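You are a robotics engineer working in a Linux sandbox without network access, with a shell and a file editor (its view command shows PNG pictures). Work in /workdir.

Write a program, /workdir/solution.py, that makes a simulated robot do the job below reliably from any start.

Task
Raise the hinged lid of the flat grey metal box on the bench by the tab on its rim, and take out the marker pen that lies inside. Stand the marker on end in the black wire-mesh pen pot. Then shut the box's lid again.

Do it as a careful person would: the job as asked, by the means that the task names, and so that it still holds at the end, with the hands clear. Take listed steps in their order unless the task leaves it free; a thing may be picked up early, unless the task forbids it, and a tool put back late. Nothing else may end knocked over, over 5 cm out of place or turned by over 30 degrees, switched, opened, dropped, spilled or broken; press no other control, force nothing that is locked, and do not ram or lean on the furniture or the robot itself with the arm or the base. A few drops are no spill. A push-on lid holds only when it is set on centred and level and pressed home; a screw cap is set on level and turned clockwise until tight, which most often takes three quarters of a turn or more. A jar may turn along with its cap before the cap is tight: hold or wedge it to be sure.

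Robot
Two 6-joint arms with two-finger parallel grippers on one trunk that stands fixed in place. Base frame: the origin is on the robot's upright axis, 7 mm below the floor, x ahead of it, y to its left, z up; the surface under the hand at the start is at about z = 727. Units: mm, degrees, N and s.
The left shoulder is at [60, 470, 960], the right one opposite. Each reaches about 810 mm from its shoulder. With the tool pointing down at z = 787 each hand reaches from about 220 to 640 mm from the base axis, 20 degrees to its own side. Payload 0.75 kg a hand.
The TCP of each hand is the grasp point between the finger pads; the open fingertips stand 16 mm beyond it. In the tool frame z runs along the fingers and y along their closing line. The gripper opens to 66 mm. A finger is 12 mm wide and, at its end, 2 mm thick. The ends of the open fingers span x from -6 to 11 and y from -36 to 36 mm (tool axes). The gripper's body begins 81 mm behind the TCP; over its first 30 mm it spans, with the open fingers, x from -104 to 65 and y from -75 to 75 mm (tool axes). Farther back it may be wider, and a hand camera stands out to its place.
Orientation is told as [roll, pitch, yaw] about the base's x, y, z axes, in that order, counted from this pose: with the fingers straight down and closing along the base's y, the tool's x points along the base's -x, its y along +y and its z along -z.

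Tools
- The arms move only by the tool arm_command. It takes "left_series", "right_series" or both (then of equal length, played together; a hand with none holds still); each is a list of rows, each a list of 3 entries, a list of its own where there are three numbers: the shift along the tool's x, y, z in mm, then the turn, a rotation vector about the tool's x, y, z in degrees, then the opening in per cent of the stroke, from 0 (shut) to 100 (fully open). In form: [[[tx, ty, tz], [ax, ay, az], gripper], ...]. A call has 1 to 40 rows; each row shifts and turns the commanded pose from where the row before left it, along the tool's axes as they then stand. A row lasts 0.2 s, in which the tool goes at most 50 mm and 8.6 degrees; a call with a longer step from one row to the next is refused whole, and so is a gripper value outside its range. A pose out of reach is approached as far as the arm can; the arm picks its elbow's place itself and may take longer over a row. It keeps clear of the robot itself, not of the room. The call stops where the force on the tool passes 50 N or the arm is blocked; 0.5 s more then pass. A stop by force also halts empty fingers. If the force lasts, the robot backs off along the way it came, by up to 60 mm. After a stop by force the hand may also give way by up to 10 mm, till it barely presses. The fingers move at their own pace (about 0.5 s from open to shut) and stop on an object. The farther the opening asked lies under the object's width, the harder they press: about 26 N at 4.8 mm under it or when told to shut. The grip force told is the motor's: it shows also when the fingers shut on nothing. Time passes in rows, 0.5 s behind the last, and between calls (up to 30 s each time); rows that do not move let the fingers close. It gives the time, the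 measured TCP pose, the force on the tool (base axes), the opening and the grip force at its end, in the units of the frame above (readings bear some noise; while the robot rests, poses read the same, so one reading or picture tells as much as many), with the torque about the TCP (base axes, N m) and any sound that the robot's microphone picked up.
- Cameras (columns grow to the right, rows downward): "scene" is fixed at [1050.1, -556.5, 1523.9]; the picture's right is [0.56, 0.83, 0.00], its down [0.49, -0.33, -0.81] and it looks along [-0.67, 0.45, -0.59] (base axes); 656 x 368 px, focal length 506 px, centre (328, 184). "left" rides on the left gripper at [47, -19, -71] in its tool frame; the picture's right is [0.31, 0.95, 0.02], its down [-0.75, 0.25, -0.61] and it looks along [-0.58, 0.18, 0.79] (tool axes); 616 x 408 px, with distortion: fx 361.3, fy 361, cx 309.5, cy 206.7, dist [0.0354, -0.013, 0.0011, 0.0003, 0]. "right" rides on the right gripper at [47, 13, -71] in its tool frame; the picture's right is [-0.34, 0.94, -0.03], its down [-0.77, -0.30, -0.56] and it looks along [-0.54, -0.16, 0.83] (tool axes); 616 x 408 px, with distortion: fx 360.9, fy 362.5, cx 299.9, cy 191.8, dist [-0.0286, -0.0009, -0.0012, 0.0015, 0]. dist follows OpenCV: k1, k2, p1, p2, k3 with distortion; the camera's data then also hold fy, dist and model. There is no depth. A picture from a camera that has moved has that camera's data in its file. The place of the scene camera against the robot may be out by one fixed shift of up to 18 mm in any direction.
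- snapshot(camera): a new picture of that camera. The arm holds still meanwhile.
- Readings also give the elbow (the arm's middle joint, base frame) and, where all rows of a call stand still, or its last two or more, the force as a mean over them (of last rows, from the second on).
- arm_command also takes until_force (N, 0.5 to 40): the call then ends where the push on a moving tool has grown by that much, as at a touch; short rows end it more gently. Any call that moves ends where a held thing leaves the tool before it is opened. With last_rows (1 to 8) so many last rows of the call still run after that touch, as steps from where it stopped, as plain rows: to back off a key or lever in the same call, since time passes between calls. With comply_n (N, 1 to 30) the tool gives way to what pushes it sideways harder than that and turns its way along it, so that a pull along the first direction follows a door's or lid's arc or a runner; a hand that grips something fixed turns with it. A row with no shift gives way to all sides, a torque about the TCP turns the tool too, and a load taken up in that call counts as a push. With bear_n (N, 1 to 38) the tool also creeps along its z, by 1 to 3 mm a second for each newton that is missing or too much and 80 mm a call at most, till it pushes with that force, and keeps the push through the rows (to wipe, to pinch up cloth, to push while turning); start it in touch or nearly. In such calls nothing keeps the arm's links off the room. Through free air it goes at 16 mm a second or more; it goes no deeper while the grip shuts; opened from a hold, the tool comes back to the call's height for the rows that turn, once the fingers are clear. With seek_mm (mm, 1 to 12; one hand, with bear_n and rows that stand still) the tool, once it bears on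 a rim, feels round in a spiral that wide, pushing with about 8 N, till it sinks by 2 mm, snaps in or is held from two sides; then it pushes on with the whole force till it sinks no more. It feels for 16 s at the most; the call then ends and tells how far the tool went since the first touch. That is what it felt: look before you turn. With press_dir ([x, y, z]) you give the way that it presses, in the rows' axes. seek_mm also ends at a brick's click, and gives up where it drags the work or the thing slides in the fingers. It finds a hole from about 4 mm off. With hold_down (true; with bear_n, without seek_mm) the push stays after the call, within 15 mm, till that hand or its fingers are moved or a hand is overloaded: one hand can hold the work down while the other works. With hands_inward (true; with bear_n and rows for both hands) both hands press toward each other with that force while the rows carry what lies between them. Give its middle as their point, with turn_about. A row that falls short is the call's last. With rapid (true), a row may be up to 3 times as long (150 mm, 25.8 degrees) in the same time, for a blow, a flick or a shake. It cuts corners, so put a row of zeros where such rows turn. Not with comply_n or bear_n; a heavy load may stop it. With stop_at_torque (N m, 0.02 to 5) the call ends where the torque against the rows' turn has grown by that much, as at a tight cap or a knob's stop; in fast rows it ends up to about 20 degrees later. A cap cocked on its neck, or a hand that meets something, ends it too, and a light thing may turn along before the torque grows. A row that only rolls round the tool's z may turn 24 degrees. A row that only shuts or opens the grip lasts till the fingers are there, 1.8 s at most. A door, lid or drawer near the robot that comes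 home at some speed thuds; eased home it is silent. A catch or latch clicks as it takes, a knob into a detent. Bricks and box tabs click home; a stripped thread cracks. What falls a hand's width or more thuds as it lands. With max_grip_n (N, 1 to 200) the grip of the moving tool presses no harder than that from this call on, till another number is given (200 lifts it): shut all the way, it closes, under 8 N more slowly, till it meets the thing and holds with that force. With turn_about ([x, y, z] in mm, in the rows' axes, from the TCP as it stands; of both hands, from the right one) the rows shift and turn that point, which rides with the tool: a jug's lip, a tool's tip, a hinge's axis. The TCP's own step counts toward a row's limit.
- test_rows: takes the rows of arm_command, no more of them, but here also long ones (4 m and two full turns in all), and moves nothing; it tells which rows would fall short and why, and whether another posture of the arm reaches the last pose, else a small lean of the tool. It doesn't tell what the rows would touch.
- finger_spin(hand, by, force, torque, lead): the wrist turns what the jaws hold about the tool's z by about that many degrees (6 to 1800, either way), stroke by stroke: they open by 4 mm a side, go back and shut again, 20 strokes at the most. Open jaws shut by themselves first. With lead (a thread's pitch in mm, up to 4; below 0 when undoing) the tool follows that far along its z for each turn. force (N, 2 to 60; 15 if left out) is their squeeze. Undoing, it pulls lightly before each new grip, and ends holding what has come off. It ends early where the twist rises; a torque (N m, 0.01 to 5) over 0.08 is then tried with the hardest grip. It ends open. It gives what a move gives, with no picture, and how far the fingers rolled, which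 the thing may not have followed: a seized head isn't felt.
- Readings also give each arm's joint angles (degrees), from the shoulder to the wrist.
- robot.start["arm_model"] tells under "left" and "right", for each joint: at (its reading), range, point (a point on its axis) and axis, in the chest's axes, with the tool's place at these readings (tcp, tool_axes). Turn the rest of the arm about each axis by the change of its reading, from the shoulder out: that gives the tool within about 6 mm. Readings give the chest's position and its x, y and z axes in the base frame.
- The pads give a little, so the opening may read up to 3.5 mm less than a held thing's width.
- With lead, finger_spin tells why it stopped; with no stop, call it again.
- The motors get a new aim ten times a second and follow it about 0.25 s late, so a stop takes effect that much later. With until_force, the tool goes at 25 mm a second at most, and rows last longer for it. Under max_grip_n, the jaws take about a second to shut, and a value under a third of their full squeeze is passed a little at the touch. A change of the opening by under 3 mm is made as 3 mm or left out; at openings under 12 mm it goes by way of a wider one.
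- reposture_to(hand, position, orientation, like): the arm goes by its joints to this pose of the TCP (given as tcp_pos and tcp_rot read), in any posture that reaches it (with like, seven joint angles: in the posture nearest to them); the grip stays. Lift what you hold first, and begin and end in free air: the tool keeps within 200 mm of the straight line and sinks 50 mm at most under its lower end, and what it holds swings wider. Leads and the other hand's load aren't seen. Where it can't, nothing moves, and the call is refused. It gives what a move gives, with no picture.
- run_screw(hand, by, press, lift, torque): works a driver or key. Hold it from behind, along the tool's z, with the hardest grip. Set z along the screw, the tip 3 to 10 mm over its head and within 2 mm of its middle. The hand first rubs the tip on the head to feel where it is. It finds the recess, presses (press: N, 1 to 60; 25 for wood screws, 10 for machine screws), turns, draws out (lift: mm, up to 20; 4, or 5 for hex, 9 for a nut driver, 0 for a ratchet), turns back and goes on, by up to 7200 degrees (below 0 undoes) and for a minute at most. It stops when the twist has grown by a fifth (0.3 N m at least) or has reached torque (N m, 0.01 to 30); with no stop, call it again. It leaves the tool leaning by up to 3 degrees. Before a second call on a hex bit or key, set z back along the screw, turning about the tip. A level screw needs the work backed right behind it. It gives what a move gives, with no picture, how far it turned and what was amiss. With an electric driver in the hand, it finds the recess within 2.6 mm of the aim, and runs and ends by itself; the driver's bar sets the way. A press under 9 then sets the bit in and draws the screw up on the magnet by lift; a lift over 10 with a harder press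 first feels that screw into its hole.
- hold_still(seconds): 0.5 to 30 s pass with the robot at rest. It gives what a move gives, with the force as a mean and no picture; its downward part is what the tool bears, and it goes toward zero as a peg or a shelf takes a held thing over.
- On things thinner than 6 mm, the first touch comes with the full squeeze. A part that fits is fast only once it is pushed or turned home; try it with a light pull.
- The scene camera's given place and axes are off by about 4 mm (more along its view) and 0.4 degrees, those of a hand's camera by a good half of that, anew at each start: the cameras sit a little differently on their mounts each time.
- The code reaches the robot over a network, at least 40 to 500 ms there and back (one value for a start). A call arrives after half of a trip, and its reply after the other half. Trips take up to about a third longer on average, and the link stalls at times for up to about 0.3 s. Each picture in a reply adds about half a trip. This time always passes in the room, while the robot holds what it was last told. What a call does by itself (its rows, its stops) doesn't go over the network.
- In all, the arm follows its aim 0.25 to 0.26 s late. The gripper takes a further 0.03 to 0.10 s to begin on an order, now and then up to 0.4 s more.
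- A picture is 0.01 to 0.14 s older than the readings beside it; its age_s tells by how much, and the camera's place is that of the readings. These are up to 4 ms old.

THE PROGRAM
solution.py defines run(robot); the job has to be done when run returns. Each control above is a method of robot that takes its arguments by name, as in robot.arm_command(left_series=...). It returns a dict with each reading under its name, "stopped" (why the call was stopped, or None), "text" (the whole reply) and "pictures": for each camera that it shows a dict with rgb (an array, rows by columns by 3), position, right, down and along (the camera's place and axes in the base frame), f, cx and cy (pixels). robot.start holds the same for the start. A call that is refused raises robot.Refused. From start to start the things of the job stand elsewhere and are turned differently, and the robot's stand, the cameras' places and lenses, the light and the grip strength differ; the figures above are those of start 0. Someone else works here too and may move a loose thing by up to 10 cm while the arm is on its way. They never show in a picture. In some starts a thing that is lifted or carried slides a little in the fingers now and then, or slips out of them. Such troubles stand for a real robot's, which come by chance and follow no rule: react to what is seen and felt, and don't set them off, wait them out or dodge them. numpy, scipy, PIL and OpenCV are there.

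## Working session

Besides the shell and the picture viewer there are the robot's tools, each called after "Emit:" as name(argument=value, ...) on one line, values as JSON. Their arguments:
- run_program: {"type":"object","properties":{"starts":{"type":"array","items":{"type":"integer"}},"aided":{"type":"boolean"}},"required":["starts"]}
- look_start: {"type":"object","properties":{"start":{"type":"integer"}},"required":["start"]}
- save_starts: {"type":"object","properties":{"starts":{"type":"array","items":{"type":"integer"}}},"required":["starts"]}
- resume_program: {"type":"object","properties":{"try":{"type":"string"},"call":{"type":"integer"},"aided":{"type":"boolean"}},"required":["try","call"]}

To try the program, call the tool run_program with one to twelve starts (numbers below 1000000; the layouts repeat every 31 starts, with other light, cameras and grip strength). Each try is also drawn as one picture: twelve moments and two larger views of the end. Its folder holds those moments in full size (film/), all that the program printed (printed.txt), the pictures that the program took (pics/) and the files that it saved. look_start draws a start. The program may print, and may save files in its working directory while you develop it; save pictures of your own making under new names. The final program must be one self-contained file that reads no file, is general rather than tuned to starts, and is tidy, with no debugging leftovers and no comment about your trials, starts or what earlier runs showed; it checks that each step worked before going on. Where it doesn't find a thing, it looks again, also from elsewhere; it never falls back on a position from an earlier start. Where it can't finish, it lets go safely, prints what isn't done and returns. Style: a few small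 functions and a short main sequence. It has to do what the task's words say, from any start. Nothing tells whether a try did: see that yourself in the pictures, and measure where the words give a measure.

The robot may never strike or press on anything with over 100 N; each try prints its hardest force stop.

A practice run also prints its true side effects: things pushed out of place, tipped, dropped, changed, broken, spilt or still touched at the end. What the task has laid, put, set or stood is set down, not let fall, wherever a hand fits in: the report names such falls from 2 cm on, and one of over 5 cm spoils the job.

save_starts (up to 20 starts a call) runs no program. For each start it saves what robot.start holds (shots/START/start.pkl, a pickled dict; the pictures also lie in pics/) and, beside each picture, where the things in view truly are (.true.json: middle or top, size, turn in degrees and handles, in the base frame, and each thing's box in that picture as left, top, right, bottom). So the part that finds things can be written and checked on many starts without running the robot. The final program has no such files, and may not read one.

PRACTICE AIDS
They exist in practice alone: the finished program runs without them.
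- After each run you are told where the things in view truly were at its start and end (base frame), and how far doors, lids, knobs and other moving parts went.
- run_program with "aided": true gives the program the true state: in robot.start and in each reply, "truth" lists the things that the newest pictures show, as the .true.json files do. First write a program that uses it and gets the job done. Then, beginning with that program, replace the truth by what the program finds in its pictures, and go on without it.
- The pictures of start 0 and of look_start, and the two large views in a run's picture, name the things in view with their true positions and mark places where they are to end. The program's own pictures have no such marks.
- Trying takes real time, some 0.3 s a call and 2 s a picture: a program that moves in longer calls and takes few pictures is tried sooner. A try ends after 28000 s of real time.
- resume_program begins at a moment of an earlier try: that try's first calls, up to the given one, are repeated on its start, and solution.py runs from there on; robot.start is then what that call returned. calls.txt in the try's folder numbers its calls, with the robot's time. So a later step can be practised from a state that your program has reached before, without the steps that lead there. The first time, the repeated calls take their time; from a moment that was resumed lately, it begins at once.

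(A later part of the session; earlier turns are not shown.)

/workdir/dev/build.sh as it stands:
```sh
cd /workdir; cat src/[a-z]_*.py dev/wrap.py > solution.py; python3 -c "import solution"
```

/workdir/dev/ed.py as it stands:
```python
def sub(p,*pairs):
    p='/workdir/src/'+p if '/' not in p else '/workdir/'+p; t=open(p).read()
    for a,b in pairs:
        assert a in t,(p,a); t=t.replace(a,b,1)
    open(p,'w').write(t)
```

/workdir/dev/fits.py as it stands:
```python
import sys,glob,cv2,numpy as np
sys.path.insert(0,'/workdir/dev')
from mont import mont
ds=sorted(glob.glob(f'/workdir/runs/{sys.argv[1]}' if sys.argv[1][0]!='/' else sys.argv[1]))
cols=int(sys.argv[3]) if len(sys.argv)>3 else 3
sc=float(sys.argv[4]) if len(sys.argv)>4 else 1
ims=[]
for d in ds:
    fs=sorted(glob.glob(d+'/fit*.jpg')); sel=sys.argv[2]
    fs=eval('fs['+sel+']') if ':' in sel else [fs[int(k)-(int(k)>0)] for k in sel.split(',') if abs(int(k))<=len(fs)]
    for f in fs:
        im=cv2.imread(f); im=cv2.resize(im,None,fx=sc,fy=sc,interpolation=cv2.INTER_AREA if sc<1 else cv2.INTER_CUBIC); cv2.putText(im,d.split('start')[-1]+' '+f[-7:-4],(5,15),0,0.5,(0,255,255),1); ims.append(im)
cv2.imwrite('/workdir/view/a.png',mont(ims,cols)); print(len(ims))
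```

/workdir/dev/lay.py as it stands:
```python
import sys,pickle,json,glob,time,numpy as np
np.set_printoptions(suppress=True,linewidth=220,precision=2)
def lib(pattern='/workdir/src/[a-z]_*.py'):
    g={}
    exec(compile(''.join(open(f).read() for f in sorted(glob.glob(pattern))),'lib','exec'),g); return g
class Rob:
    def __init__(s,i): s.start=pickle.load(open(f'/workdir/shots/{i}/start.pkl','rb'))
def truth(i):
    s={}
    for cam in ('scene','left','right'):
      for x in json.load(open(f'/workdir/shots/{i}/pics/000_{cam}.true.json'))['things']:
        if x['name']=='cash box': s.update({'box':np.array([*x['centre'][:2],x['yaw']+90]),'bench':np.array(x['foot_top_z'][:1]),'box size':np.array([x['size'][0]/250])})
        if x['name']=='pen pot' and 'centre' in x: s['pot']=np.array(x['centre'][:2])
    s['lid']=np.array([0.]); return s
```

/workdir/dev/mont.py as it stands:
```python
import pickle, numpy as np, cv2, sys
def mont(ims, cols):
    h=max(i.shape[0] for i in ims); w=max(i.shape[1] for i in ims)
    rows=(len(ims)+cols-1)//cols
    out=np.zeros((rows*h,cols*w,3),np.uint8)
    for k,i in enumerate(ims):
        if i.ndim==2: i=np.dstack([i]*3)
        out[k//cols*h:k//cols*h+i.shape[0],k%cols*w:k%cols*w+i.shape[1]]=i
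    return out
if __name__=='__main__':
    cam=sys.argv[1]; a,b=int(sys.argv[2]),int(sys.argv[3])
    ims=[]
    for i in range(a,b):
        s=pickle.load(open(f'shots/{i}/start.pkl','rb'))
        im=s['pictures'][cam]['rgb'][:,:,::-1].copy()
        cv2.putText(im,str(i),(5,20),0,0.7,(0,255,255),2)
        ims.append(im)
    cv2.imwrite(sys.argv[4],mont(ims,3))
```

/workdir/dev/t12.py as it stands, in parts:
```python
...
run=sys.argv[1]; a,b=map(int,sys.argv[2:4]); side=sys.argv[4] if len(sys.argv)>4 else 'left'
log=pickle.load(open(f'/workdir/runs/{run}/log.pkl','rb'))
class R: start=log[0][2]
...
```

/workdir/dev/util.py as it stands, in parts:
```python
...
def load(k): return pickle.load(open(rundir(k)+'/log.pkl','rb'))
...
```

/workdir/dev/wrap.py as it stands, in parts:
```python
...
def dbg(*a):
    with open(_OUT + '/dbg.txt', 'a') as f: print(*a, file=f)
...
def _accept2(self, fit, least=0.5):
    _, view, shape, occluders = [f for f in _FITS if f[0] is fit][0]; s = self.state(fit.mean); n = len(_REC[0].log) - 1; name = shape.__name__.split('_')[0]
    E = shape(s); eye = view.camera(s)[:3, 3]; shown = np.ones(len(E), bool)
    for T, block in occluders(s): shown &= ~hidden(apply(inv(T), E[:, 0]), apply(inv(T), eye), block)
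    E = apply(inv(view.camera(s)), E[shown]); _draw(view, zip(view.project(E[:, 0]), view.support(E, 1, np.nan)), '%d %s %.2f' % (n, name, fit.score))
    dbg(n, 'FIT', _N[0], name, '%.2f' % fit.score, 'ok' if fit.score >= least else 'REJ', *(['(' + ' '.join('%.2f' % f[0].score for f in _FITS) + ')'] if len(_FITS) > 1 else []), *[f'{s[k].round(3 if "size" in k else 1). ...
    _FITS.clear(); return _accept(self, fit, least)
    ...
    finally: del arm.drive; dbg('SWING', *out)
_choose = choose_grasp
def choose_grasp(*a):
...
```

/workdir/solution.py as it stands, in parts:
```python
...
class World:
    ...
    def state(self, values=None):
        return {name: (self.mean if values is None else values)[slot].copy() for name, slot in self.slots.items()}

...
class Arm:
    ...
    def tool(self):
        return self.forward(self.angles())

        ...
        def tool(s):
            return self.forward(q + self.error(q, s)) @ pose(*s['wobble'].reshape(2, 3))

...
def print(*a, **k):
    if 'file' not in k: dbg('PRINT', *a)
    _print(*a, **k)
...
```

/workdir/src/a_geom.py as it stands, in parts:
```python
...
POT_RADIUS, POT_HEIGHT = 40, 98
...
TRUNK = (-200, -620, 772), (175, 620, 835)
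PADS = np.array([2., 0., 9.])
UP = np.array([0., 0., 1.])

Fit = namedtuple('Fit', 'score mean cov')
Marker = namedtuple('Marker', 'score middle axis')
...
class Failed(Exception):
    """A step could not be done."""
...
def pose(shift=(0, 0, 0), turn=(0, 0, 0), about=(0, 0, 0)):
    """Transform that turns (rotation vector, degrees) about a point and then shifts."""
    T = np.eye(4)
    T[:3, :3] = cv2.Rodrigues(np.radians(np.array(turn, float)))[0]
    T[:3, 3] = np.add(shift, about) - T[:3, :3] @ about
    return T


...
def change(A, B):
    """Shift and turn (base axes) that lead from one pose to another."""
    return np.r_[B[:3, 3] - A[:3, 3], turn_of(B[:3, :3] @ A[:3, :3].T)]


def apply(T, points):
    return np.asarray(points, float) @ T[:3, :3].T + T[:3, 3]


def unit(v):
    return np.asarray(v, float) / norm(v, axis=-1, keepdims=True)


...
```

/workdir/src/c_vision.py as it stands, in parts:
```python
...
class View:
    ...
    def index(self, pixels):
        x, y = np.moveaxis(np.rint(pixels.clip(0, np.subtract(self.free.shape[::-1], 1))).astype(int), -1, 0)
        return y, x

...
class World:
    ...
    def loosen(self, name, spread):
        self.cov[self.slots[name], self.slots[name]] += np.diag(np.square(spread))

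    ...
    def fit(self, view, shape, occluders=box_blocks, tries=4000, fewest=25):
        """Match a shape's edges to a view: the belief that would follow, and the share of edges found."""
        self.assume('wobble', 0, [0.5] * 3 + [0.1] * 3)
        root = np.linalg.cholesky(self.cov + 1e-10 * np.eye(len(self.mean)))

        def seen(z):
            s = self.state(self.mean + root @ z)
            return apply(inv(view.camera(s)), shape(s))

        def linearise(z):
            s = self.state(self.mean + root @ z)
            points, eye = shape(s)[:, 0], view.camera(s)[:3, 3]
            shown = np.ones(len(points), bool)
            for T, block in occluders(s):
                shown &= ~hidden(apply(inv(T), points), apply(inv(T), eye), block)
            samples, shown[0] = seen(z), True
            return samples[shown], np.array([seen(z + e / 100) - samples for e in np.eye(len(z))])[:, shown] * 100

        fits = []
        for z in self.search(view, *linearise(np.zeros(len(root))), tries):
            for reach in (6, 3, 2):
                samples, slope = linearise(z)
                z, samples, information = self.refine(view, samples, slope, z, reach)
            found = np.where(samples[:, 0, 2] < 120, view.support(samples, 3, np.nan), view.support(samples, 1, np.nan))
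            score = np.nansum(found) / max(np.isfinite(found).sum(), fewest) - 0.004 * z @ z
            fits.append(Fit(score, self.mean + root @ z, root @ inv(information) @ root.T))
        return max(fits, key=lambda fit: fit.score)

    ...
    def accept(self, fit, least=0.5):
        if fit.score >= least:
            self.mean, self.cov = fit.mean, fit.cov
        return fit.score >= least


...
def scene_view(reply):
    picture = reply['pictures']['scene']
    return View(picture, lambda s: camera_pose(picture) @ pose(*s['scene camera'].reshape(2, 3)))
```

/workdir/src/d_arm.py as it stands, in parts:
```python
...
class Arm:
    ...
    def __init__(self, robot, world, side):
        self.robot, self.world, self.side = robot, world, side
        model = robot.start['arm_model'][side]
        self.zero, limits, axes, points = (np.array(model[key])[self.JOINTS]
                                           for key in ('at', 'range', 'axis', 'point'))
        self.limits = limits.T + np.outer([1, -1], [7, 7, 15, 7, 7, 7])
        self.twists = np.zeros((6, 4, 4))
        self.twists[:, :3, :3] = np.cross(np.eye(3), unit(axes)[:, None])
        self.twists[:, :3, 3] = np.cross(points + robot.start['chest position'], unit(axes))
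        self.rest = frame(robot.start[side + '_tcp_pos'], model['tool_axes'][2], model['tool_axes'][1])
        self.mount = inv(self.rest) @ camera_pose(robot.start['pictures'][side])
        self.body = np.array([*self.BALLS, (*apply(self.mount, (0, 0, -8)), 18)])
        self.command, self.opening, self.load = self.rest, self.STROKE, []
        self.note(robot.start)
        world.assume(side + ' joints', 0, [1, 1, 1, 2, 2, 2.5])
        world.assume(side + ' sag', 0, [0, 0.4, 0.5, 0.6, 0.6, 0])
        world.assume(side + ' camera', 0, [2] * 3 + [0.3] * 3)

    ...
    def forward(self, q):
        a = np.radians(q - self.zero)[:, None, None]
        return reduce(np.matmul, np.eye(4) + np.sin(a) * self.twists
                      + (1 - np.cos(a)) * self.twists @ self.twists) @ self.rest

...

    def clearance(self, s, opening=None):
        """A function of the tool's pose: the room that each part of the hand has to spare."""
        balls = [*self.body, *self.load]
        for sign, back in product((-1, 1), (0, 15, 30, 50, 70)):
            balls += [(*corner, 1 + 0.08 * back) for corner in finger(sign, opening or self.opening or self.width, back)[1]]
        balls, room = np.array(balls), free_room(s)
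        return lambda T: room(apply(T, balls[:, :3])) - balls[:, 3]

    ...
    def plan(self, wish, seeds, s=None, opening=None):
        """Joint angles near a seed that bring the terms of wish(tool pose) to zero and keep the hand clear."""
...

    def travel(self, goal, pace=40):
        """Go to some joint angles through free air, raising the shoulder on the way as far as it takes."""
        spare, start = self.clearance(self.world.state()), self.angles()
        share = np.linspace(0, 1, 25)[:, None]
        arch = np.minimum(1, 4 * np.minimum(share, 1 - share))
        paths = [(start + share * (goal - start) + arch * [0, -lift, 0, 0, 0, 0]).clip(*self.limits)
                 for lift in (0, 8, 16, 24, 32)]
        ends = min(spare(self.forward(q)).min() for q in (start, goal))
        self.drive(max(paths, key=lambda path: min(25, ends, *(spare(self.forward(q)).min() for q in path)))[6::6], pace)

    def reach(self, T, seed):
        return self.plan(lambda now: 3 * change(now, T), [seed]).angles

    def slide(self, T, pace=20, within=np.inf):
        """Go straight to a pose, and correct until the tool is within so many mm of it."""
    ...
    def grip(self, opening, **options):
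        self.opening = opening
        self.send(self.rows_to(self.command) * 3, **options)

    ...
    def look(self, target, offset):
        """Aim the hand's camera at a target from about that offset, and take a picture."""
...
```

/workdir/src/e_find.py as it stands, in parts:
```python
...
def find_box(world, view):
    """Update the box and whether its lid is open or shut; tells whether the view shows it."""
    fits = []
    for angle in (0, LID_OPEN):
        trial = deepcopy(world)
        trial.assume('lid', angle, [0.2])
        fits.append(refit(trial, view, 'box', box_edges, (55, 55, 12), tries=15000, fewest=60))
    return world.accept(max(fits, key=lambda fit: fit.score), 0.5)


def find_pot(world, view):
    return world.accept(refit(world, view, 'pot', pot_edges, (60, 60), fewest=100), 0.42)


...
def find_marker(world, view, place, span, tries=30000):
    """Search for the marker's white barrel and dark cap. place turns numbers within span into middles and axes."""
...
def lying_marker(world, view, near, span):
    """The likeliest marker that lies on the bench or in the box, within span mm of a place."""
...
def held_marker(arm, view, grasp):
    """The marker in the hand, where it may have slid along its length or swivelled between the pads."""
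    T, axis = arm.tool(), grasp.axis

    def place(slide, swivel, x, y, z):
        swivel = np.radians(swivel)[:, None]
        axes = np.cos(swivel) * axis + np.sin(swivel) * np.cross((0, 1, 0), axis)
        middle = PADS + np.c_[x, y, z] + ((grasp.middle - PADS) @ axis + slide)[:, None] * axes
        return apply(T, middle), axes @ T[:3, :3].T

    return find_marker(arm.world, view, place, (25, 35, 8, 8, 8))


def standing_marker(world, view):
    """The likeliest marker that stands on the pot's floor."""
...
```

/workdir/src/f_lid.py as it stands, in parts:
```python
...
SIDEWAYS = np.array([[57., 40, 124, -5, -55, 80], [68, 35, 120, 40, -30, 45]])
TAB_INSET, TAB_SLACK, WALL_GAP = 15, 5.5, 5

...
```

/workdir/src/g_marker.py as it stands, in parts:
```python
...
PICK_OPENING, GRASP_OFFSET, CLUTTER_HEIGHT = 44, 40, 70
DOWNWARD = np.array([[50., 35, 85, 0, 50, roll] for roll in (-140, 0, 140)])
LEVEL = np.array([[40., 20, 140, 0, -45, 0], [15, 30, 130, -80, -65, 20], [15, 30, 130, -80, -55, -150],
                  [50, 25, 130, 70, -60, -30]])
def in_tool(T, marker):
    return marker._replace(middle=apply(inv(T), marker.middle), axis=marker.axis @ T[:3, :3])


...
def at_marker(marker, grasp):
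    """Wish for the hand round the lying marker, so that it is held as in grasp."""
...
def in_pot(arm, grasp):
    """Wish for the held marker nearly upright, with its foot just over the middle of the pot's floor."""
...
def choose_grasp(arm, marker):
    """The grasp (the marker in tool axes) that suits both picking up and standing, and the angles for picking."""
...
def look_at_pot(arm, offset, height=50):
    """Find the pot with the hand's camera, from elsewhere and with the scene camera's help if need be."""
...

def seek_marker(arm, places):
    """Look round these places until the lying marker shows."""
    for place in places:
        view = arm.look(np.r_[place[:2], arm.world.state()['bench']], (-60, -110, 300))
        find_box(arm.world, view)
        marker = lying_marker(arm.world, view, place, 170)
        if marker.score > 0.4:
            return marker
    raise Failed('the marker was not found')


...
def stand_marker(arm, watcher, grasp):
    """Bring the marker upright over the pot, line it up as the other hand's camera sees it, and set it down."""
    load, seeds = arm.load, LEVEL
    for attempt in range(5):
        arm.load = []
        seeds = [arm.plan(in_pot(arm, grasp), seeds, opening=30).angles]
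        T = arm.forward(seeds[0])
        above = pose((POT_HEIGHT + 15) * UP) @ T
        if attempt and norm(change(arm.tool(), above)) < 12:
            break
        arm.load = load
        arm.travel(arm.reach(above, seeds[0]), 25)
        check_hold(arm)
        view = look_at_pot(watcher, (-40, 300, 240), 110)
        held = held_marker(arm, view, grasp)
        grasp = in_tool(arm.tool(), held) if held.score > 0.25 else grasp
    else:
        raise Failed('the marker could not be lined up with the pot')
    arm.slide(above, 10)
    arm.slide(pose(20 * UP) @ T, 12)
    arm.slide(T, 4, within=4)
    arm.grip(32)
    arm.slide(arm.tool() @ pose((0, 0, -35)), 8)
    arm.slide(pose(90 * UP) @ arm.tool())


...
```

```bash
cd /workdir; cp solution.py dev/sol011.py; cat > dev/replay.py <<'EOF'
from lay import *
import os
os.makedirs('/tmp/rp',exist_ok=True); os.environ['DEVOUT']='/tmp/rp'
class Stop(BaseException): pass
def replay(sol,run,hook,until=999):
    g={}; exec(open(sol).read(),g); ARMS={}; oi=g['Arm'].__init__
    def ni(s,r,w,side): oi(s,r,w,side); ARMS[side]=s
    g['Arm'].__init__=ni
    class Replay:
        Refused=KeyError
        def __init__(s): s.log=pickle.load(open(f'/workdir/runs/{run}/log.pkl','rb')); s.start=s.log[0][2]; s.n=0
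        def __getattr__(s,name):
            def call(**kw):
                if s.n: hook(g,ARMS,s.n,*s.log[s.n])
                s.n+=1
                if s.n>until: raise Stop
                return s.log[s.n][2]
            return call
    try: g['run'](Replay())
    except Stop: pass
    return g,ARMS
EOF
cat > dev/t18.py <<'EOF'
from replay import *
def hook(g,A,n,name,kw,r):
    if 41<=n<=50 and 'right_series' in kw:
        R=A['right']; T=R.tool(); s=R.world.state()
        print(n,T[:3,3],'tips above floor',g['apply'](T,[(x,y*R.width/2,16) for x in (-3,7) for y in (-1,1)])[:,2]-s['bench']-4,'cmd-meas',R.command[:3,3]-r['right_tcp_pos'])
g,A=replay('sol011.py','011_start1',hook,50)
print(A['right'].world.state())
EOF
cd dev; python3 t18.py; cd ..; python3 dev/fits.py '011*' 15,18,20,22,30,13 3 1
```

```text
41 [392.2 -28.  859.6] tips above floor [107.5 107.7 110.8 111. ] cmd-meas [-2.1 -1.  -6. ]
44 [391.6 -30.6 775.4] tips above floor [23.5 23.6 26.9 27. ] cmd-meas [  5.2   0.3 -26.1]
45 [395.9 -29.3 755.3] tips above floor [3.5 3.5 7.  7. ] cmd-meas [ -5.7  -4.  -11.8]
46 [396.6 -28.8 755. ] tips above floor [3.  3.4 6.6 6.9] cmd-meas [-11.4  -7.4 -14.2]
47 [396.1 -28.8 755. ] tips above floor [3.  3.5 6.5 7. ] cmd-meas [-10.9  -7.4 -14.2]
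48 [395.4 -30.4 755. ] tips above floor [3.1 3.3 6.6 6.7] cmd-meas [  0.7   6.1 150.7]
49 [390.4 -30.  884.7] tips above floor [132.9 132.9 136.3 136.3] cmd-meas [ -99.1 -198.5   79. ]
50 [ 306.3 -226.2  966.7] tips above floor [228.4 228.4 219.  218.9] cmd-meas [-2.1 -2.4 -7.3]
{'wobble': array([-0.2,  0.2,  0.2, -0. , -0. ,  0. ]), 'scene camera': array([ 5. , -4.3,  3. , -0.5, -0. ,  0.3]), 'bench': array([731.8]), 'box': array([388.5,  16.6,   3.3]), 'box size': array([1.]), 'lid': array([105.]), 'pot': array([ 309.2, -217.1]), 'left joints': array([ 1. ,  0.2, -0. , -2.8,  0.2, -0.9]), 'left sag': array([ 0. , -0.1, -0.1,  0. , -0.1,  0. ]), 'left camera': array([ 0.3, -0.9,  7.3,  0.3, -0.1, -0.1]), 'right joints': array([-0.5, -0.4, -0.1,  1.6,  1.5,  0.1]), 'right sag': array([ 0. , -0.2, -0.2, -0.2,  0.2,  0. ]), 'right camera': array([-0.9,  1.4,  1. ,  0. ,  0.1,  0.1])}
6
```

View /workdir/view/a.png

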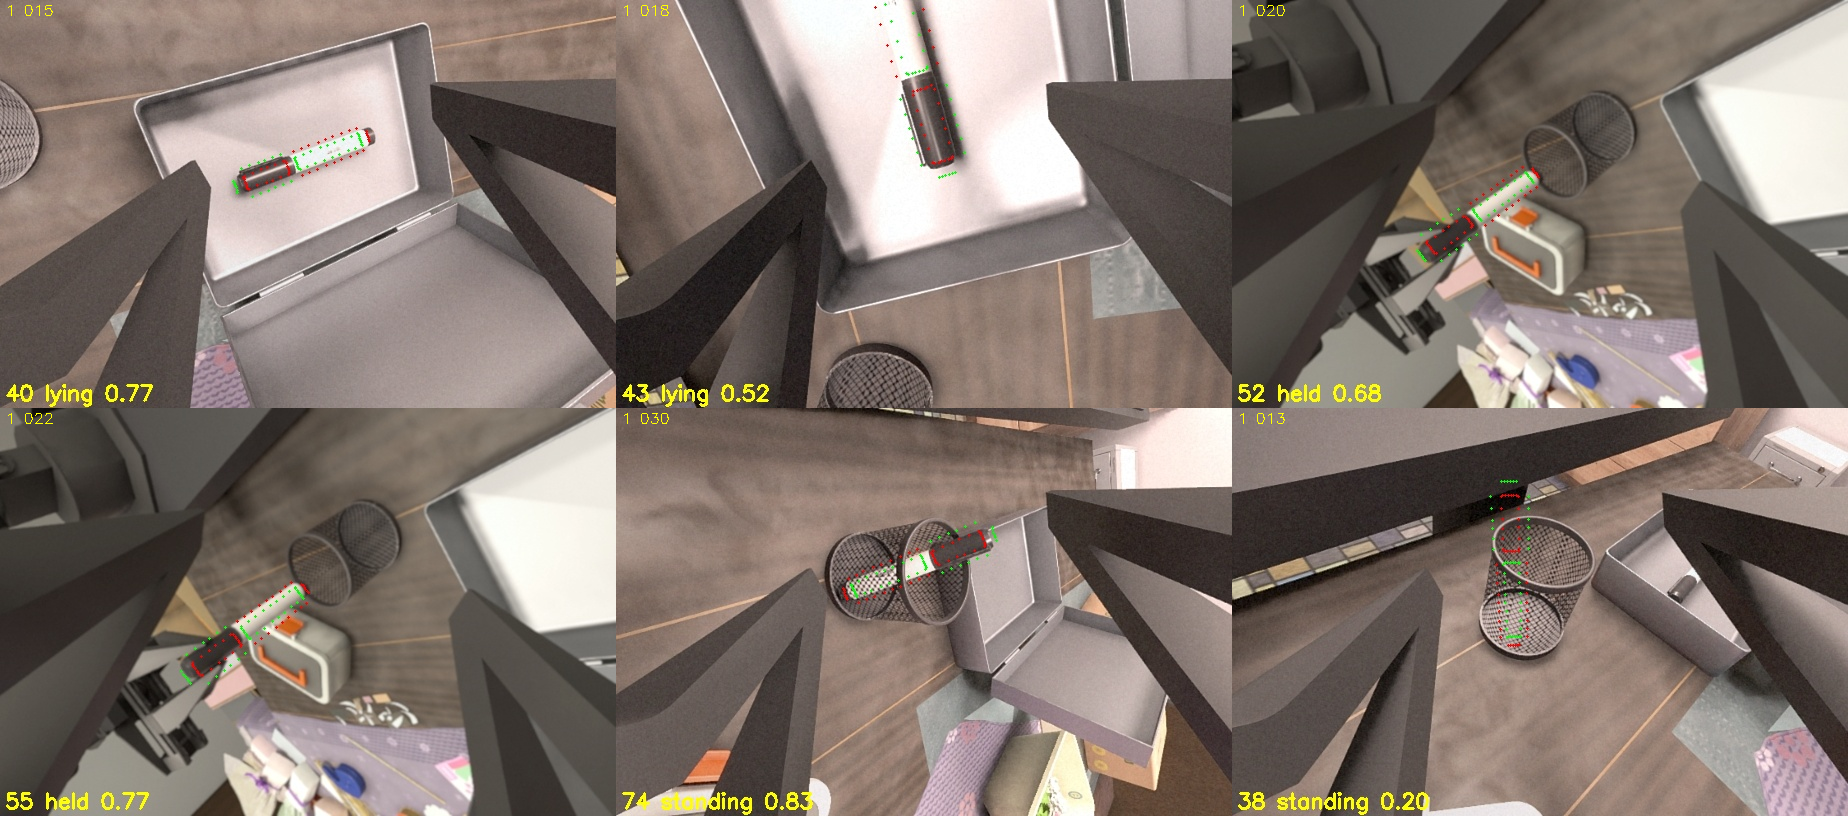

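```bash
cd /workdir/dev; python3 - <<'EOF'
from ed import sub
sub('a_geom.py',("'score mean cov'","'score evidence mean cov'"),("[2., 0., 9.]","[2., 0., 11.]"))
sub('c_vision.py',("            fits.append(Fit(score, self.mean","            evidence = np.nansum(found - 0.3) - z @ z / 2\n            fits.append(Fit(score, evidence, self.mean"))
sub('d_arm.py',("[2] * 3 + [0.3] * 3","[2, 2, 4] + [0.3] * 3"))
sub('f_lid.py',("15, 5.5, 5","15, 5.5, 6"))
sub('e_find.py',("max(fits, key=lambda fit: fit.score), 0.5)","max(fits, key=lambda fit: fit.evidence), 0.48)"),
('''    T, axis = arm.tool(), grasp.axis

    def place(slide, swivel, x, y, z):
        swivel = np.radians(swivel)[:, None]
        axes = np.cos(swivel) * axis + np.sin(swivel) * np.cross((0, 1, 0), axis)
        middle = PADS + np.c_[x, y, z] + ((grasp.middle - PADS) @ axis + slide)[:, None] * axes
        return apply(T, middle), axes @ T[:3, :3].T

    return find_marker(arm.world, view, place, (25, 35, 8, 8, 8))
''','''    T = arm.tool()
    pads, axis, along = apply(T, PADS), T[:3, :3] @ grasp.axis, (grasp.middle - PADS) @ grasp.axis
    sideways = unit(np.cross(axis, pads - view.camera(arm.world.state())[:3, 3]))

    def place(slide, swivel, error):
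        axes = np.outer(np.cos(np.radians(swivel)), axis) + np.outer(np.sin(np.radians(swivel)), np.cross(T[:3, 1], axis))
        return pads + np.outer(error, sideways) + (along + slide)[:, None] * axes, axes

    return find_marker(arm.world, view, place, (30, 35, 8), 10000)
'''))
t=open('/workdir/src/g_marker.py').read()
t=t[:t.index("def seek_marker")]+'''def seek_marker(arm):
    """Find the marker where it lies: in the box or, if it fell, on the bench round the pot."""
    s = arm.world.state()
    for place in (s['box'][:2], s['pot'] + (60, 90), s['pot'] + (-70, 90), s['pot'] + (0, -110), s['box'][:2] - (120, 0)):
        view = arm.look(np.r_[place, s['bench']], (-50, -100, 320))
        find_box(arm.world, view)
        marker = lying_marker(arm.world, view, place, 170)
        if marker.score > 0.45:
            return marker
    raise Failed('the marker was not found')


def holds_marker(arm):
    return arm.opening == 0 and 12 < arm.width < 25


def check_hold(arm):
    if not holds_marker(arm):
        raise Failed('the marker is not in the fingers')


def lower(arm, T):
    """Come down on a pose from just above it, without sideways corrections once the hand may touch."""
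    arm.slide(pose(14 * UP) @ T, 15, within=3.5)
    arm.slide(T, 4, within=7)


def pick_marker(arm, marker):
    """Grasp the marker after a closer look and lift it; gives the grasp and the pose where it was taken."""
    world = arm.world
    grasp, q = choose_grasp(arm, marker)
    arm.travel(arm.reach(pose(110 * UP) @ arm.forward(q), q))
    pot = world.state()['pot']
    find_pot(world, scene_view(arm.robot.snapshot(camera='scene')))
    view = arm.view()
    world.accept(world.fit(view, box_edges))
    closer = lying_marker(world, view, marker.middle, 30)
    if closer.score < 0.3 or closer.axis @ marker.axis < 0.95 or norm(world.state()['pot'] - pot) > 15:
        raise Failed('the marker or the pot has moved')
    T = arm.forward(arm.plan(at_marker(closer, grasp), [q], opening=PICK_OPENING).angles)
    arm.opening = PICK_OPENING
    lower(arm, T)
    arm.grip(0)
    check_hold(arm)
    grasp = in_tool(arm.tool(), closer)
    arm.slide(pose(120 * UP) @ T, 15)
    world.loosen('box', (2, 2, 0.5))
    check_hold(arm)
    return grasp, T


def line_up(arm, watcher, grasp):
    """Hold the marker upright over the pot, as the other hand's camera sees both; gives the pose to set it down."""
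    seeds, seen = LEVEL, None
    for _ in range(5):
        seeds = [arm.plan(in_pot(arm, seen or grasp), seeds, opening=30).angles]
        above = pose((POT_HEIGHT + 20) * UP) @ arm.forward(seeds[0])
        if seen and norm(change(arm.tool(), above)) < 25:
            arm.slide(above, 10, within=5)
            return arm.forward(seeds[0])
        arm.travel(arm.reach(above, seeds[0]), 25, [(*(grasp.middle + k * grasp.axis), 15) for k in range(-60, 61, 30)])
        check_hold(arm)
        held = held_marker(arm, look_at_pot(watcher, (-140, 250, 230), 110), grasp)
        seen = in_tool(arm.tool(), held) if held.score > 0.3 else grasp
    raise Failed('the marker could not be lined up with the pot')


def let_go(arm):
    """Open the fingers and back out of where the hand is."""
    arm.grip(max(arm.opening, 32))
    arm.slide(arm.tool() @ pose((0, 0, -35)), 8)
    arm.slide(pose(90 * UP) @ arm.tool())


def marker_in_pot(arm):
    arm.opening = arm.STROKE
    return any(standing_marker(arm.world, look_at_pot(arm, offset, 70)).score > 0.38
               for offset in ((-50, -200, 190), (110, -170, 190)))


def move_marker(arm, watcher):
    """Get the marker from wherever it lies into the pot; if that fails on the way, lay it back."""
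    if not marker_in_pot(arm):
        grasp, taken = pick_marker(arm, seek_marker(arm))
        try:
            lower(arm, line_up(arm, watcher, grasp))
        except Failed:
            if holds_marker(arm):
                watcher.travel(watcher.HOME)
                arm.slide(pose(100 * UP) @ arm.tool())
                arm.travel(arm.plan(lambda T: change(T, pose(120 * UP) @ taken), DOWNWARD).angles, 25)
                lower(arm, taken)
            raise
        let_go(arm)
        watcher.travel(watcher.HOME)
        if not marker_in_pot(arm):
            raise Failed('the marker is not in the pot')
    arm.travel(arm.HOME)


'''
open('/workdir/src/g_marker.py','w').write(t)
sub('d_arm.py',("self.command, self.opening, self.load = self.rest, self.STROKE, []","self.command, self.opening = self.rest, self.STROKE"),
("def clearance(self, s, opening=None):","def clearance(self, s, opening=None, load=()):"),("*self.load]","*load]"),
("def travel(self, goal, pace=40):","def travel(self, goal, pace=40, load=()):"),("self.clearance(self.world.state()), self","self.clearance(self.world.state(), load=load), self"))
sub('h_main.py',('''    arm.load = []
    arm.grip(max(arm.opening, 32))
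    arm.slide(arm.tool() @ pose((0, 0, -30)))
    arm.slide(pose(90 * UP) @ arm.tool())
''','''    let_go(arm)
'''))
sub('dev/wrap.py',("'%.2f' % f[0].score for f in _FITS","'%.2f/%.0f' % f[0][:2] for f in _FITS"),
("_choose = choose_grasp","""_let_go = let_go
def let_go(arm):
    if arm.opening == 0 and 'truth' in arm.robot.start: arm.robot.snapshot(camera='left')
    _let_go(arm)
_choose = choose_grasp"""))
EOF
cat > brief.sh <<'EOF'
# one compact paragraph per run
for d in /workdir/runs/$1; do echo "== $(basename $d)"; python3 - $d <<'PY'
import sys,re
out=[]
for l in open(sys.argv[1]+'/dbg.txt'):
    l=l.strip().replace(', ',',').replace('.0,',',').replace('.0]',']'); w=l.split()
    if 'lambda' in l and 'REJ' not in l or not w: continue
    if len(w)>1 and w[1]=='FIT': out.append(w[3][0]+w[4][2:]+('!' if w[5]=='REJ' else ''))
    elif len(w)>1 and w[1]=='MARK': out.append('#'+w[2]+w[3][0].upper()+w[4][2:])
    elif w[0]=='SWING': r=list(map(int,w[1:17])); out.append(f'r{min(r)}-{max(r)}')
    elif 'NOTE' in l: out.append(f'<{w[0]} {w[2]} '+l.split('NOTE')[1][3:].replace('stopped in row','row').replace('heard: ','').replace("'] None",'')[:70]+'>')
    elif w[0]=='PRINT': out.append('\n  '+l.split(':')[-1]+'\n ')
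    elif l.startswith('T marker'): out.append('M'+','.join(l[14:].split(',')[:5]))
    elif l.startswith('T pen'): out.append('P'+w[-1])
    elif l.startswith('T cash'): out.append('B'+w[-1][:-6].replace('[','')+')')
    elif w[0]=='Traceback': out.append('CRASH')
print(*out)
PY
done
EOF
sh build.sh
```

```text
(no output)
```

Emit:
run_program(starts=[2,4,5,6], aided=true)

```text
start 2: the program ran to its end; ended at 499 s after 222 calls; force stops 0; side effects: none; picture: runs/012_start2/film.png
truly, at the start (base frame, mm): cash box lid middle [398.0, 43.0, 785.0], turned to -0.0 degrees (shut 0.0, open 105.0); pen pot top [302.0, -258.0, 717.0], turned 86.0 degrees; cash box middle [402.0, 43.0, 739.0], turned -81.0 degrees; pen pot middle [302.0, -258.0, 762.0], turned 86.0 degrees; orange carrying handle middle [468.0, -378.0, 783.0], turned to -0.0 degrees (shut 0.0, open 95.0); orange clasp middle [402.0, -381.0, 756.0], turned to -0.0 degrees (shut 0.0, open 80.0); craft case lid middle [457.0, -378.0, 772.0], turned to -0.0 degrees (shut 0.0, open 112.0); craft case middle [455.0, -378.0, 739.0], turned -87.0 degrees; card trimming middle [546.0, -308.0, 715.0], turned 65.0 degrees; beige film offcut middle [534.0, -332.0, 713.0], its own corners [[526.0, -319.0, 713.0], [529.0, -348.0, 713.0], [543.0, -346.0, 713.0], [539.0, -317.0, 713.0]], 100% lying open; card trimming middle [565.0, -297.0, 715.0], turned 30.0 degrees; piece of cardboard middle [733.0, 176.0, 714.0], turned -91.0 degrees; white blossom sprig middle [719.0, 18.0, 751.0], turned 51.0 degrees; coral blossom sprig middle [690.0, -54.0, 752.0], turned -17.0 degrees; card trimming middle [560.0, -333.0, 715.0], turned -21.0 degrees; pink film offcut middle [537.0,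 -364.0, 713.0], its own corners [[531.0, -357.0, 713.0], [533.0, -373.0, 713.0], [543.0, -372.0, 713.0], [542.0, -355.0, 713.0]], 100% lying open
truly, at the end (base frame, mm): cash box lid middle [526.0, 62.0, 843.0], turned to 105.0 degrees (shut 0.0, open 105.0); pen pot top [302.0, -258.0, 717.0], turned 86.0 degrees; orange carrying handle middle [468.0, -378.0, 783.0], turned to -0.0 degrees (shut 0.0, open 95.0); craft case lid middle [457.0, -378.0, 772.0], turned to -0.0 degrees (shut 0.0, open 112.0); pen pot middle [302.0, -258.0, 762.0], turned 86.0 degrees; craft case middle [455.0, -378.0, 739.0], turned -87.0 degrees
truly, parts that move: cash box lid turns from 0 (shut) to 105 (open) degrees: -0 at the start, -0 to 105 on the way, 105 at the end; orange carrying handle turns from 0 (shut) to 95 (open) degrees: -0 at the start, -0 to -0 on the way, -0 at the end; orange clasp turns from 0 (shut) to 80 (open) degrees: -0 at the start, -0 to -0 on the way, -0 at the end; craft case lid turns from 0 (shut) to 112 (open) degrees: -0 at the start, -0 to -0 on the way, -0 at the end
trying to open the box: the lid did not come along
trying to stand the marker in the pot: the pen pot was not found
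trying to stand the marker in the pot: the pen pot was not found
trying to stand the marker in the pot: the pen pot was not found
not done: stand the marker in the pot

start 4: the program ran to its end; ended at 253 s after 99 calls; force stops 0; side effects: none; picture: runs/012_start4/film.png
truly, at the start (base frame, mm): cash box lid middle [385.0, 90.0, 806.0], turned to -0.0 degrees (shut 0.0, open 105.0); pen pot top [399.0, -97.0, 734.0], turned -67.0 degrees; pen pot middle [399.0, -97.0, 779.0], turned -67.0 degrees; orange carrying handle middle [445.0, -305.0, 800.0], turned to -0.0 degrees (shut 0.0, open 95.0); craft case lid middle [435.0, -307.0, 789.0], turned to -0.0 degrees (shut 0.0, open 112.0); orange clasp middle [380.0, -316.0, 773.0], turned to -0.0 degrees (shut 0.0, open 80.0); cash box middle [389.0, 90.0, 757.0], turned -90.0 degrees; craft case middle [433.0, -307.0, 756.0], turned -80.0 degrees; card trimming middle [542.0, -227.0, 732.0], turned 69.0 degrees; beige film offcut middle [532.0, -253.0, 730.0], its own corners [[522.0, -239.0, 730.0], [528.0, -268.0, 730.0], [541.0, -266.0, 730.0], [536.0, -237.0, 730.0]], 100% lying open; card trimming middle [560.0, -215.0, 732.0], turned 33.0 degrees; card trimming middle [557.0, -253.0, 732.0], turned -15.0 degrees; card trimming middle [570.0, -238.0, 732.0], turned -49.0 degrees; green film offcut middle [571.0, -245.0, 731.0], its own corners [[553.0, -227.0, 732.0], [564.0, -269.0, 730.0], [589.0, -263.0, 734.0], [579.0, -221.0, 730.0]], 100% lying open; card trimming middle [563.0, -262.0, 732.0], turned -55.0 degrees; coral blossom sprig middle [670.0, 35.0, 768.0], turned -13.0 degrees
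truly, at the end (base frame, mm): cash box lid middle [386.0, 90.0, 806.0], turned to -0.0 degrees (shut 0.0, open 105.0); marker pen middle [404.0, -78.0, 801.0], turned 95.0 degrees; pen pot top [399.0, -97.0, 734.0], turned -67.0 degrees; orange carrying handle middle [445.0, -305.0, 800.0], turned to -0.0 degrees (shut 0.0, open 95.0); craft case lid middle [435.0, -307.0, 789.0], turned to -0.0 degrees (shut 0.0, open 112.0); orange clasp middle [380.0, -316.0, 773.0], turned to -0.0 degrees (shut 0.0, open 80.0); craft case middle [433.0, -307.0, 756.0], turned -80.0 degrees
truly, parts that move: cash box lid turns from 0 (shut) to 105 (open) degrees: -0 at the start, -0 to 105 on the way, -0 at the end; orange carrying handle turns from 0 (shut) to 95 (open) degrees: -0 at the start, -0 to -0 on the way, -0 at the end; craft case lid turns from 0 (shut) to 112 (open) degrees: -0 at the start, -0 to -0 on the way, -0 at the end; orange clasp turns from 0 (shut) to 80 (open) degrees: -0 at the start, -0 to -0 on the way, -0 at the end

start 5: the program ran to its end; ended at 205 s after 91 calls; force stops 0; side effects: none; picture: runs/012_start5/film.png
truly, at the start (base frame, mm): cash box lid middle [378.0, 95.0, 782.0], turned to -0.0 degrees (shut 0.0, open 105.0); pen pot top [338.0, -174.0, 717.0], turned 6.0 degrees; pen pot middle [338.0, -174.0, 762.0], turned 6.0 degrees; orange carrying handle middle [444.0, -292.0, 783.0], turned to -0.0 degrees (shut 0.0, open 95.0); craft case lid middle [438.0, -301.0, 772.0], turned to -0.0 degrees (shut 0.0, open 112.0); orange clasp middle [408.0, -348.0, 756.0], turned to -0.0 degrees (shut 0.0, open 80.0); craft case middle [437.0, -302.0, 739.0], turned -32.0 degrees; cash box middle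 [382.0, 95.0, 737.0], turned -82.0 degrees; card trimming middle [563.0, -203.0, 715.0], turned 74.0 degrees; beige film offcut middle [555.0, -230.0, 713.0], its own corners [[545.0, -217.0, 713.0], [552.0, -246.0, 713.0], [565.0, -242.0, 713.0], [558.0, -214.0, 713.0]], 100% lying open; card trimming middle [580.0, -190.0, 715.0], turned 38.0 degrees; pink film offcut middle [563.0, -261.0, 713.0], its own corners [[555.0, -254.0, 713.0], [560.0, -270.0, 713.0], [570.0, -267.0, 713.0], [566.0, -251.0, 713.0]], 100% lying open; card trimming middle [581.0, -227.0, 715.0], turned -11.0 degrees; cream film offcut middle [571.0, -279.0, 717.0], its own corners [[584.0, -283.0, 713.0], [565.0, -268.0, 714.0], [566.0, -270.0, 722.0], [584.0, -283.0, 721.0]], 50% lying open; card trimming middle [592.0, -212.0, 715.0], turned -44.0 degrees; green film offcut middle [594.0, -219.0, 714.0], its own corners [[574.0, -203.0, 714.0], [588.0, -243.0, 713.0], [614.0, -236.0, 715.0], [600.0, -194.0, 713.0]], 100% lying open
truly, at the end (base frame, mm): cash box lid middle [377.0, 94.0, 782.0], turned to -0.0 degrees (shut 0.0, open 105.0); marker pen middle [345.0, -175.0, 784.0], turned 146.0 degrees; pen pot top [338.0, -174.0, 717.0], turned 6.0 degrees; orange carrying handle middle [444.0, -292.0, 783.0], turned to -0.0 degrees (shut 0.0, open 95.0); craft case lid middle [438.0, -301.0, 772.0], turned to -0.0 degrees (shut 0.0, open 112.0); orange clasp middle [408.0, -348.0, 756.0], turned to -0.0 degrees (shut 0.0, open 80.0); craft case middle [437.0, -302.0, 739.0], turned -32.0 degrees; pen pot middle [338.0, -174.0, 762.0], turned 6.0 degrees
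truly, parts that move: cash box lid turns from 0 (shut) to 105 (open) degrees: -0 at the start, -0 to 105 on the way, -0 at the end; orange carrying handle turns from 0 (shut) to 95 (open) degrees: -0 at the start, -0 to -0 on the way, -0 at the end; craft case lid turns from 0 (shut) to 112 (open) degrees: -0 at the start, -0 to -0 on the way, -0 at the end; orange clasp turns from 0 (shut) to 80 (open) degrees: -0 at the start, -0 to -0 on the way, -0 at the end

start 6: the program ran to its end; ended at 398 s after 143 calls; force stops 0; side effects: none; picture: runs/012_start6/film.png
truly, at the start (base frame, mm): cash box lid middle [395.0, -19.0, 787.0], turned to -0.0 degrees (shut 0.0, open 105.0); pen pot top [376.0, -206.0, 721.0], turned 160.0 degrees; pen pot middle [376.0, -206.0, 766.0], turned 160.0 degrees; cash box middle [398.0, -19.0, 742.0], turned -89.0 degrees; orange clasp middle [346.0, -381.0, 761.0], turned to -0.0 degrees (shut 0.0, open 80.0); orange carrying handle middle [402.0, -416.0, 788.0], turned to -0.0 degrees (shut 0.0, open 95.0); craft case lid middle [393.0, -411.0, 776.0], turned to -0.0 degrees (shut 0.0, open 112.0); craft case middle [391.0, -410.0, 743.0], turned -122.0 degrees; card trimming middle [511.0, -346.0, 719.0], turned 62.0 degrees; card trimming middle [530.0, -336.0, 720.0], turned 27.0 degrees; beige film offcut middle [498.0, -370.0, 717.0], its own corners [[490.0, -356.0, 717.0], [492.0, -385.0, 717.0], [505.0, -385.0, 717.0], [503.0, -355.0, 717.0]], 100% lying open
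truly, at the end (base frame, mm): cash box lid middle [520.0, -17.0, 843.0], turned to 105.0 degrees (shut 0.0, open 105.0); marker pen middle [409.0, -30.0, 731.0], turned -84.0 degrees; pen pot top [376.0, -206.0, 721.0], turned 160.0 degrees; orange carrying handle middle [402.0, -416.0, 788.0], turned to -0.0 degrees (shut 0.0, open 95.0); craft case lid middle [393.0, -411.0, 776.0], turned to -0.0 degrees (shut 0.0, open 112.0); orange clasp middle [346.0, -381.0, 761.0], turned to -0.0 degrees (shut 0.0, open 80.0); craft case middle [391.0, -410.0, 743.0], turned -122.0 degrees; pen pot middle [376.0, -206.0, 766.0], turned 160.0 degrees
truly, parts that move: cash box lid turns from 0 (shut) to 105 (open) degrees: -0 at the start, -0 to 105 on the way, 105 at the end; orange clasp turns from 0 (shut) to 80 (open) degrees: -0 at the start, -0 to -0 on the way, -0 at the end; orange carrying handle turns from 0 (shut) to 95 (open) degrees: -0 at the start, -0 to -0 on the way, -0 at the end; craft case lid turns from 0 (shut) to 112 (open) degrees: -0 at the start, -0 to -0 on the way, -0 at the end
trying to stand the marker in the pot: the pen pot was not found
trying to stand the marker in the pot: the marker is not in the fingers
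trying to stand the marker in the pot: the pen pot was not found
not done: stand the marker in the pot
```

```bash
cd /workdir; sh dev/brief.sh '012*'
```

```text
== 012_start2
B(-0,484,56) P[302,-258,762] b89 p55 b78 b67 b79 b71 <23 left thud> r4-8 b75 
   the lid did not come along
  b74 b72 b81 b73 r3-8 B(105,484,55) M[403,42,726],-80,0 b67 p40! p53 p37! p54 p41! p50 p50 #22S22 p54 #24S27 b61 #26L71 p08! b78 #29L51 M[302,-253,904],22,90 p39! p50 M[302,-253,904],21,90 p31! M[302,-253,904],20,90 p52 p39! M[302,-253,904],19,90 p52 p20! M[302,-253,904],18,90 p51 p36! p52 
   the pen pot was not found
  M[406,43,729],-79,12 M[407,44,726],-79,18 p45 #41S16 p59 #43S27 b72 #45L72 p37! b78 #48L50 M[300,-254,907],18,89 p38! p52 p31! p52 p39! p52 p18! p52 p35! p53 
   the pen pot was not found
  M[409,46,733],-79,39 M[409,48,727],-79,36 p46 #60S17 p61 #62S27 b72 #64L71 p21! b79 #67L50 M[305,-257,900],75,89 p35! M[305,-257,900],74,89 p51 p29! p52 p37! p52 p32! p51 p33! p52 
   the pen pot was not found
  M[409,53,727],-78,37 
   stand the marker in the pot
 
== 012_start4
B(-0,478,90) b88 p62 P[399,-97,779] b77 b83 b79 b62 r4-7 B(105,478,90) M[389,90,743],-90,0 b69 p50 #11S16 p47 #13S29 b53 #15L83 p63 b56 #18L66 M[401,-92,929],87,78 p40! p57 p37! p58 M[401,-92,929],86,78 p45 #24H72 M[406,-87,811],88,81 M[404,-78,801],95,74 p44 #26S95 b71 b71 b81 r4-8 B(-0,478,90) b80
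== 012_start5
B(-0,461,106) b79 p66 b68 P[338,-174,762] b85 b84 b62 r2-7 B(105,462,105) M[382,94,725],-82,0 b70 p46 #11S11 p53 #13S32 b71 #15L78 p63 b55 #18L50 B(105,457,104) M[338,-187,895],26,90 p45 #20H79 M[345,-179,789],-89,94 M[345,-175,784],146,90 p43 #22S76 b68 b78 b85 r5-7 B(-0,460,104) b84
== 012_start6
B(-0,479,-18) P[376,-206,766] b86 p67 b74 b79 b81 b62 r1-15 B(105,479,-18) M[399,-19,730],-89,0 b62 p54 #11S20 p60 #13S35 b66 #15L83 p68 b77 #18L50 B(105,478,-18) M[377,-211,913],99,88 p39! p62 M[377,-211,913],98,88 p42! p62 M[377,-211,913],97,88 p40! p62 p34! M[377,-211,913],96,88 p61 p31! M[377,-211,913],95,88 p62 
   the pen pot was not found
  M[402,-17,731],-88,3 M[402,-16,730],-88,0 p54 #30S20 p62 #32S34 b67 #34L82 p69 b75 #37L50 <90 right row 7 (right hand): the held thing left the tool; the commanded pose i> 
   the marker is not in the fingers
  B(105,479,-17) M[407,-31,730],-85,0 p54 #39S22 p62 #41S37 b66 #43L82 p69 b72 #46L46 M[378,-201,912],84,79 p37! p61 p39! p60 p38! p61 p29! p60 p30! p61 
   the pen pot was not found
  M[409,-30,733],-84,32 
   stand the marker in the pot
 
```

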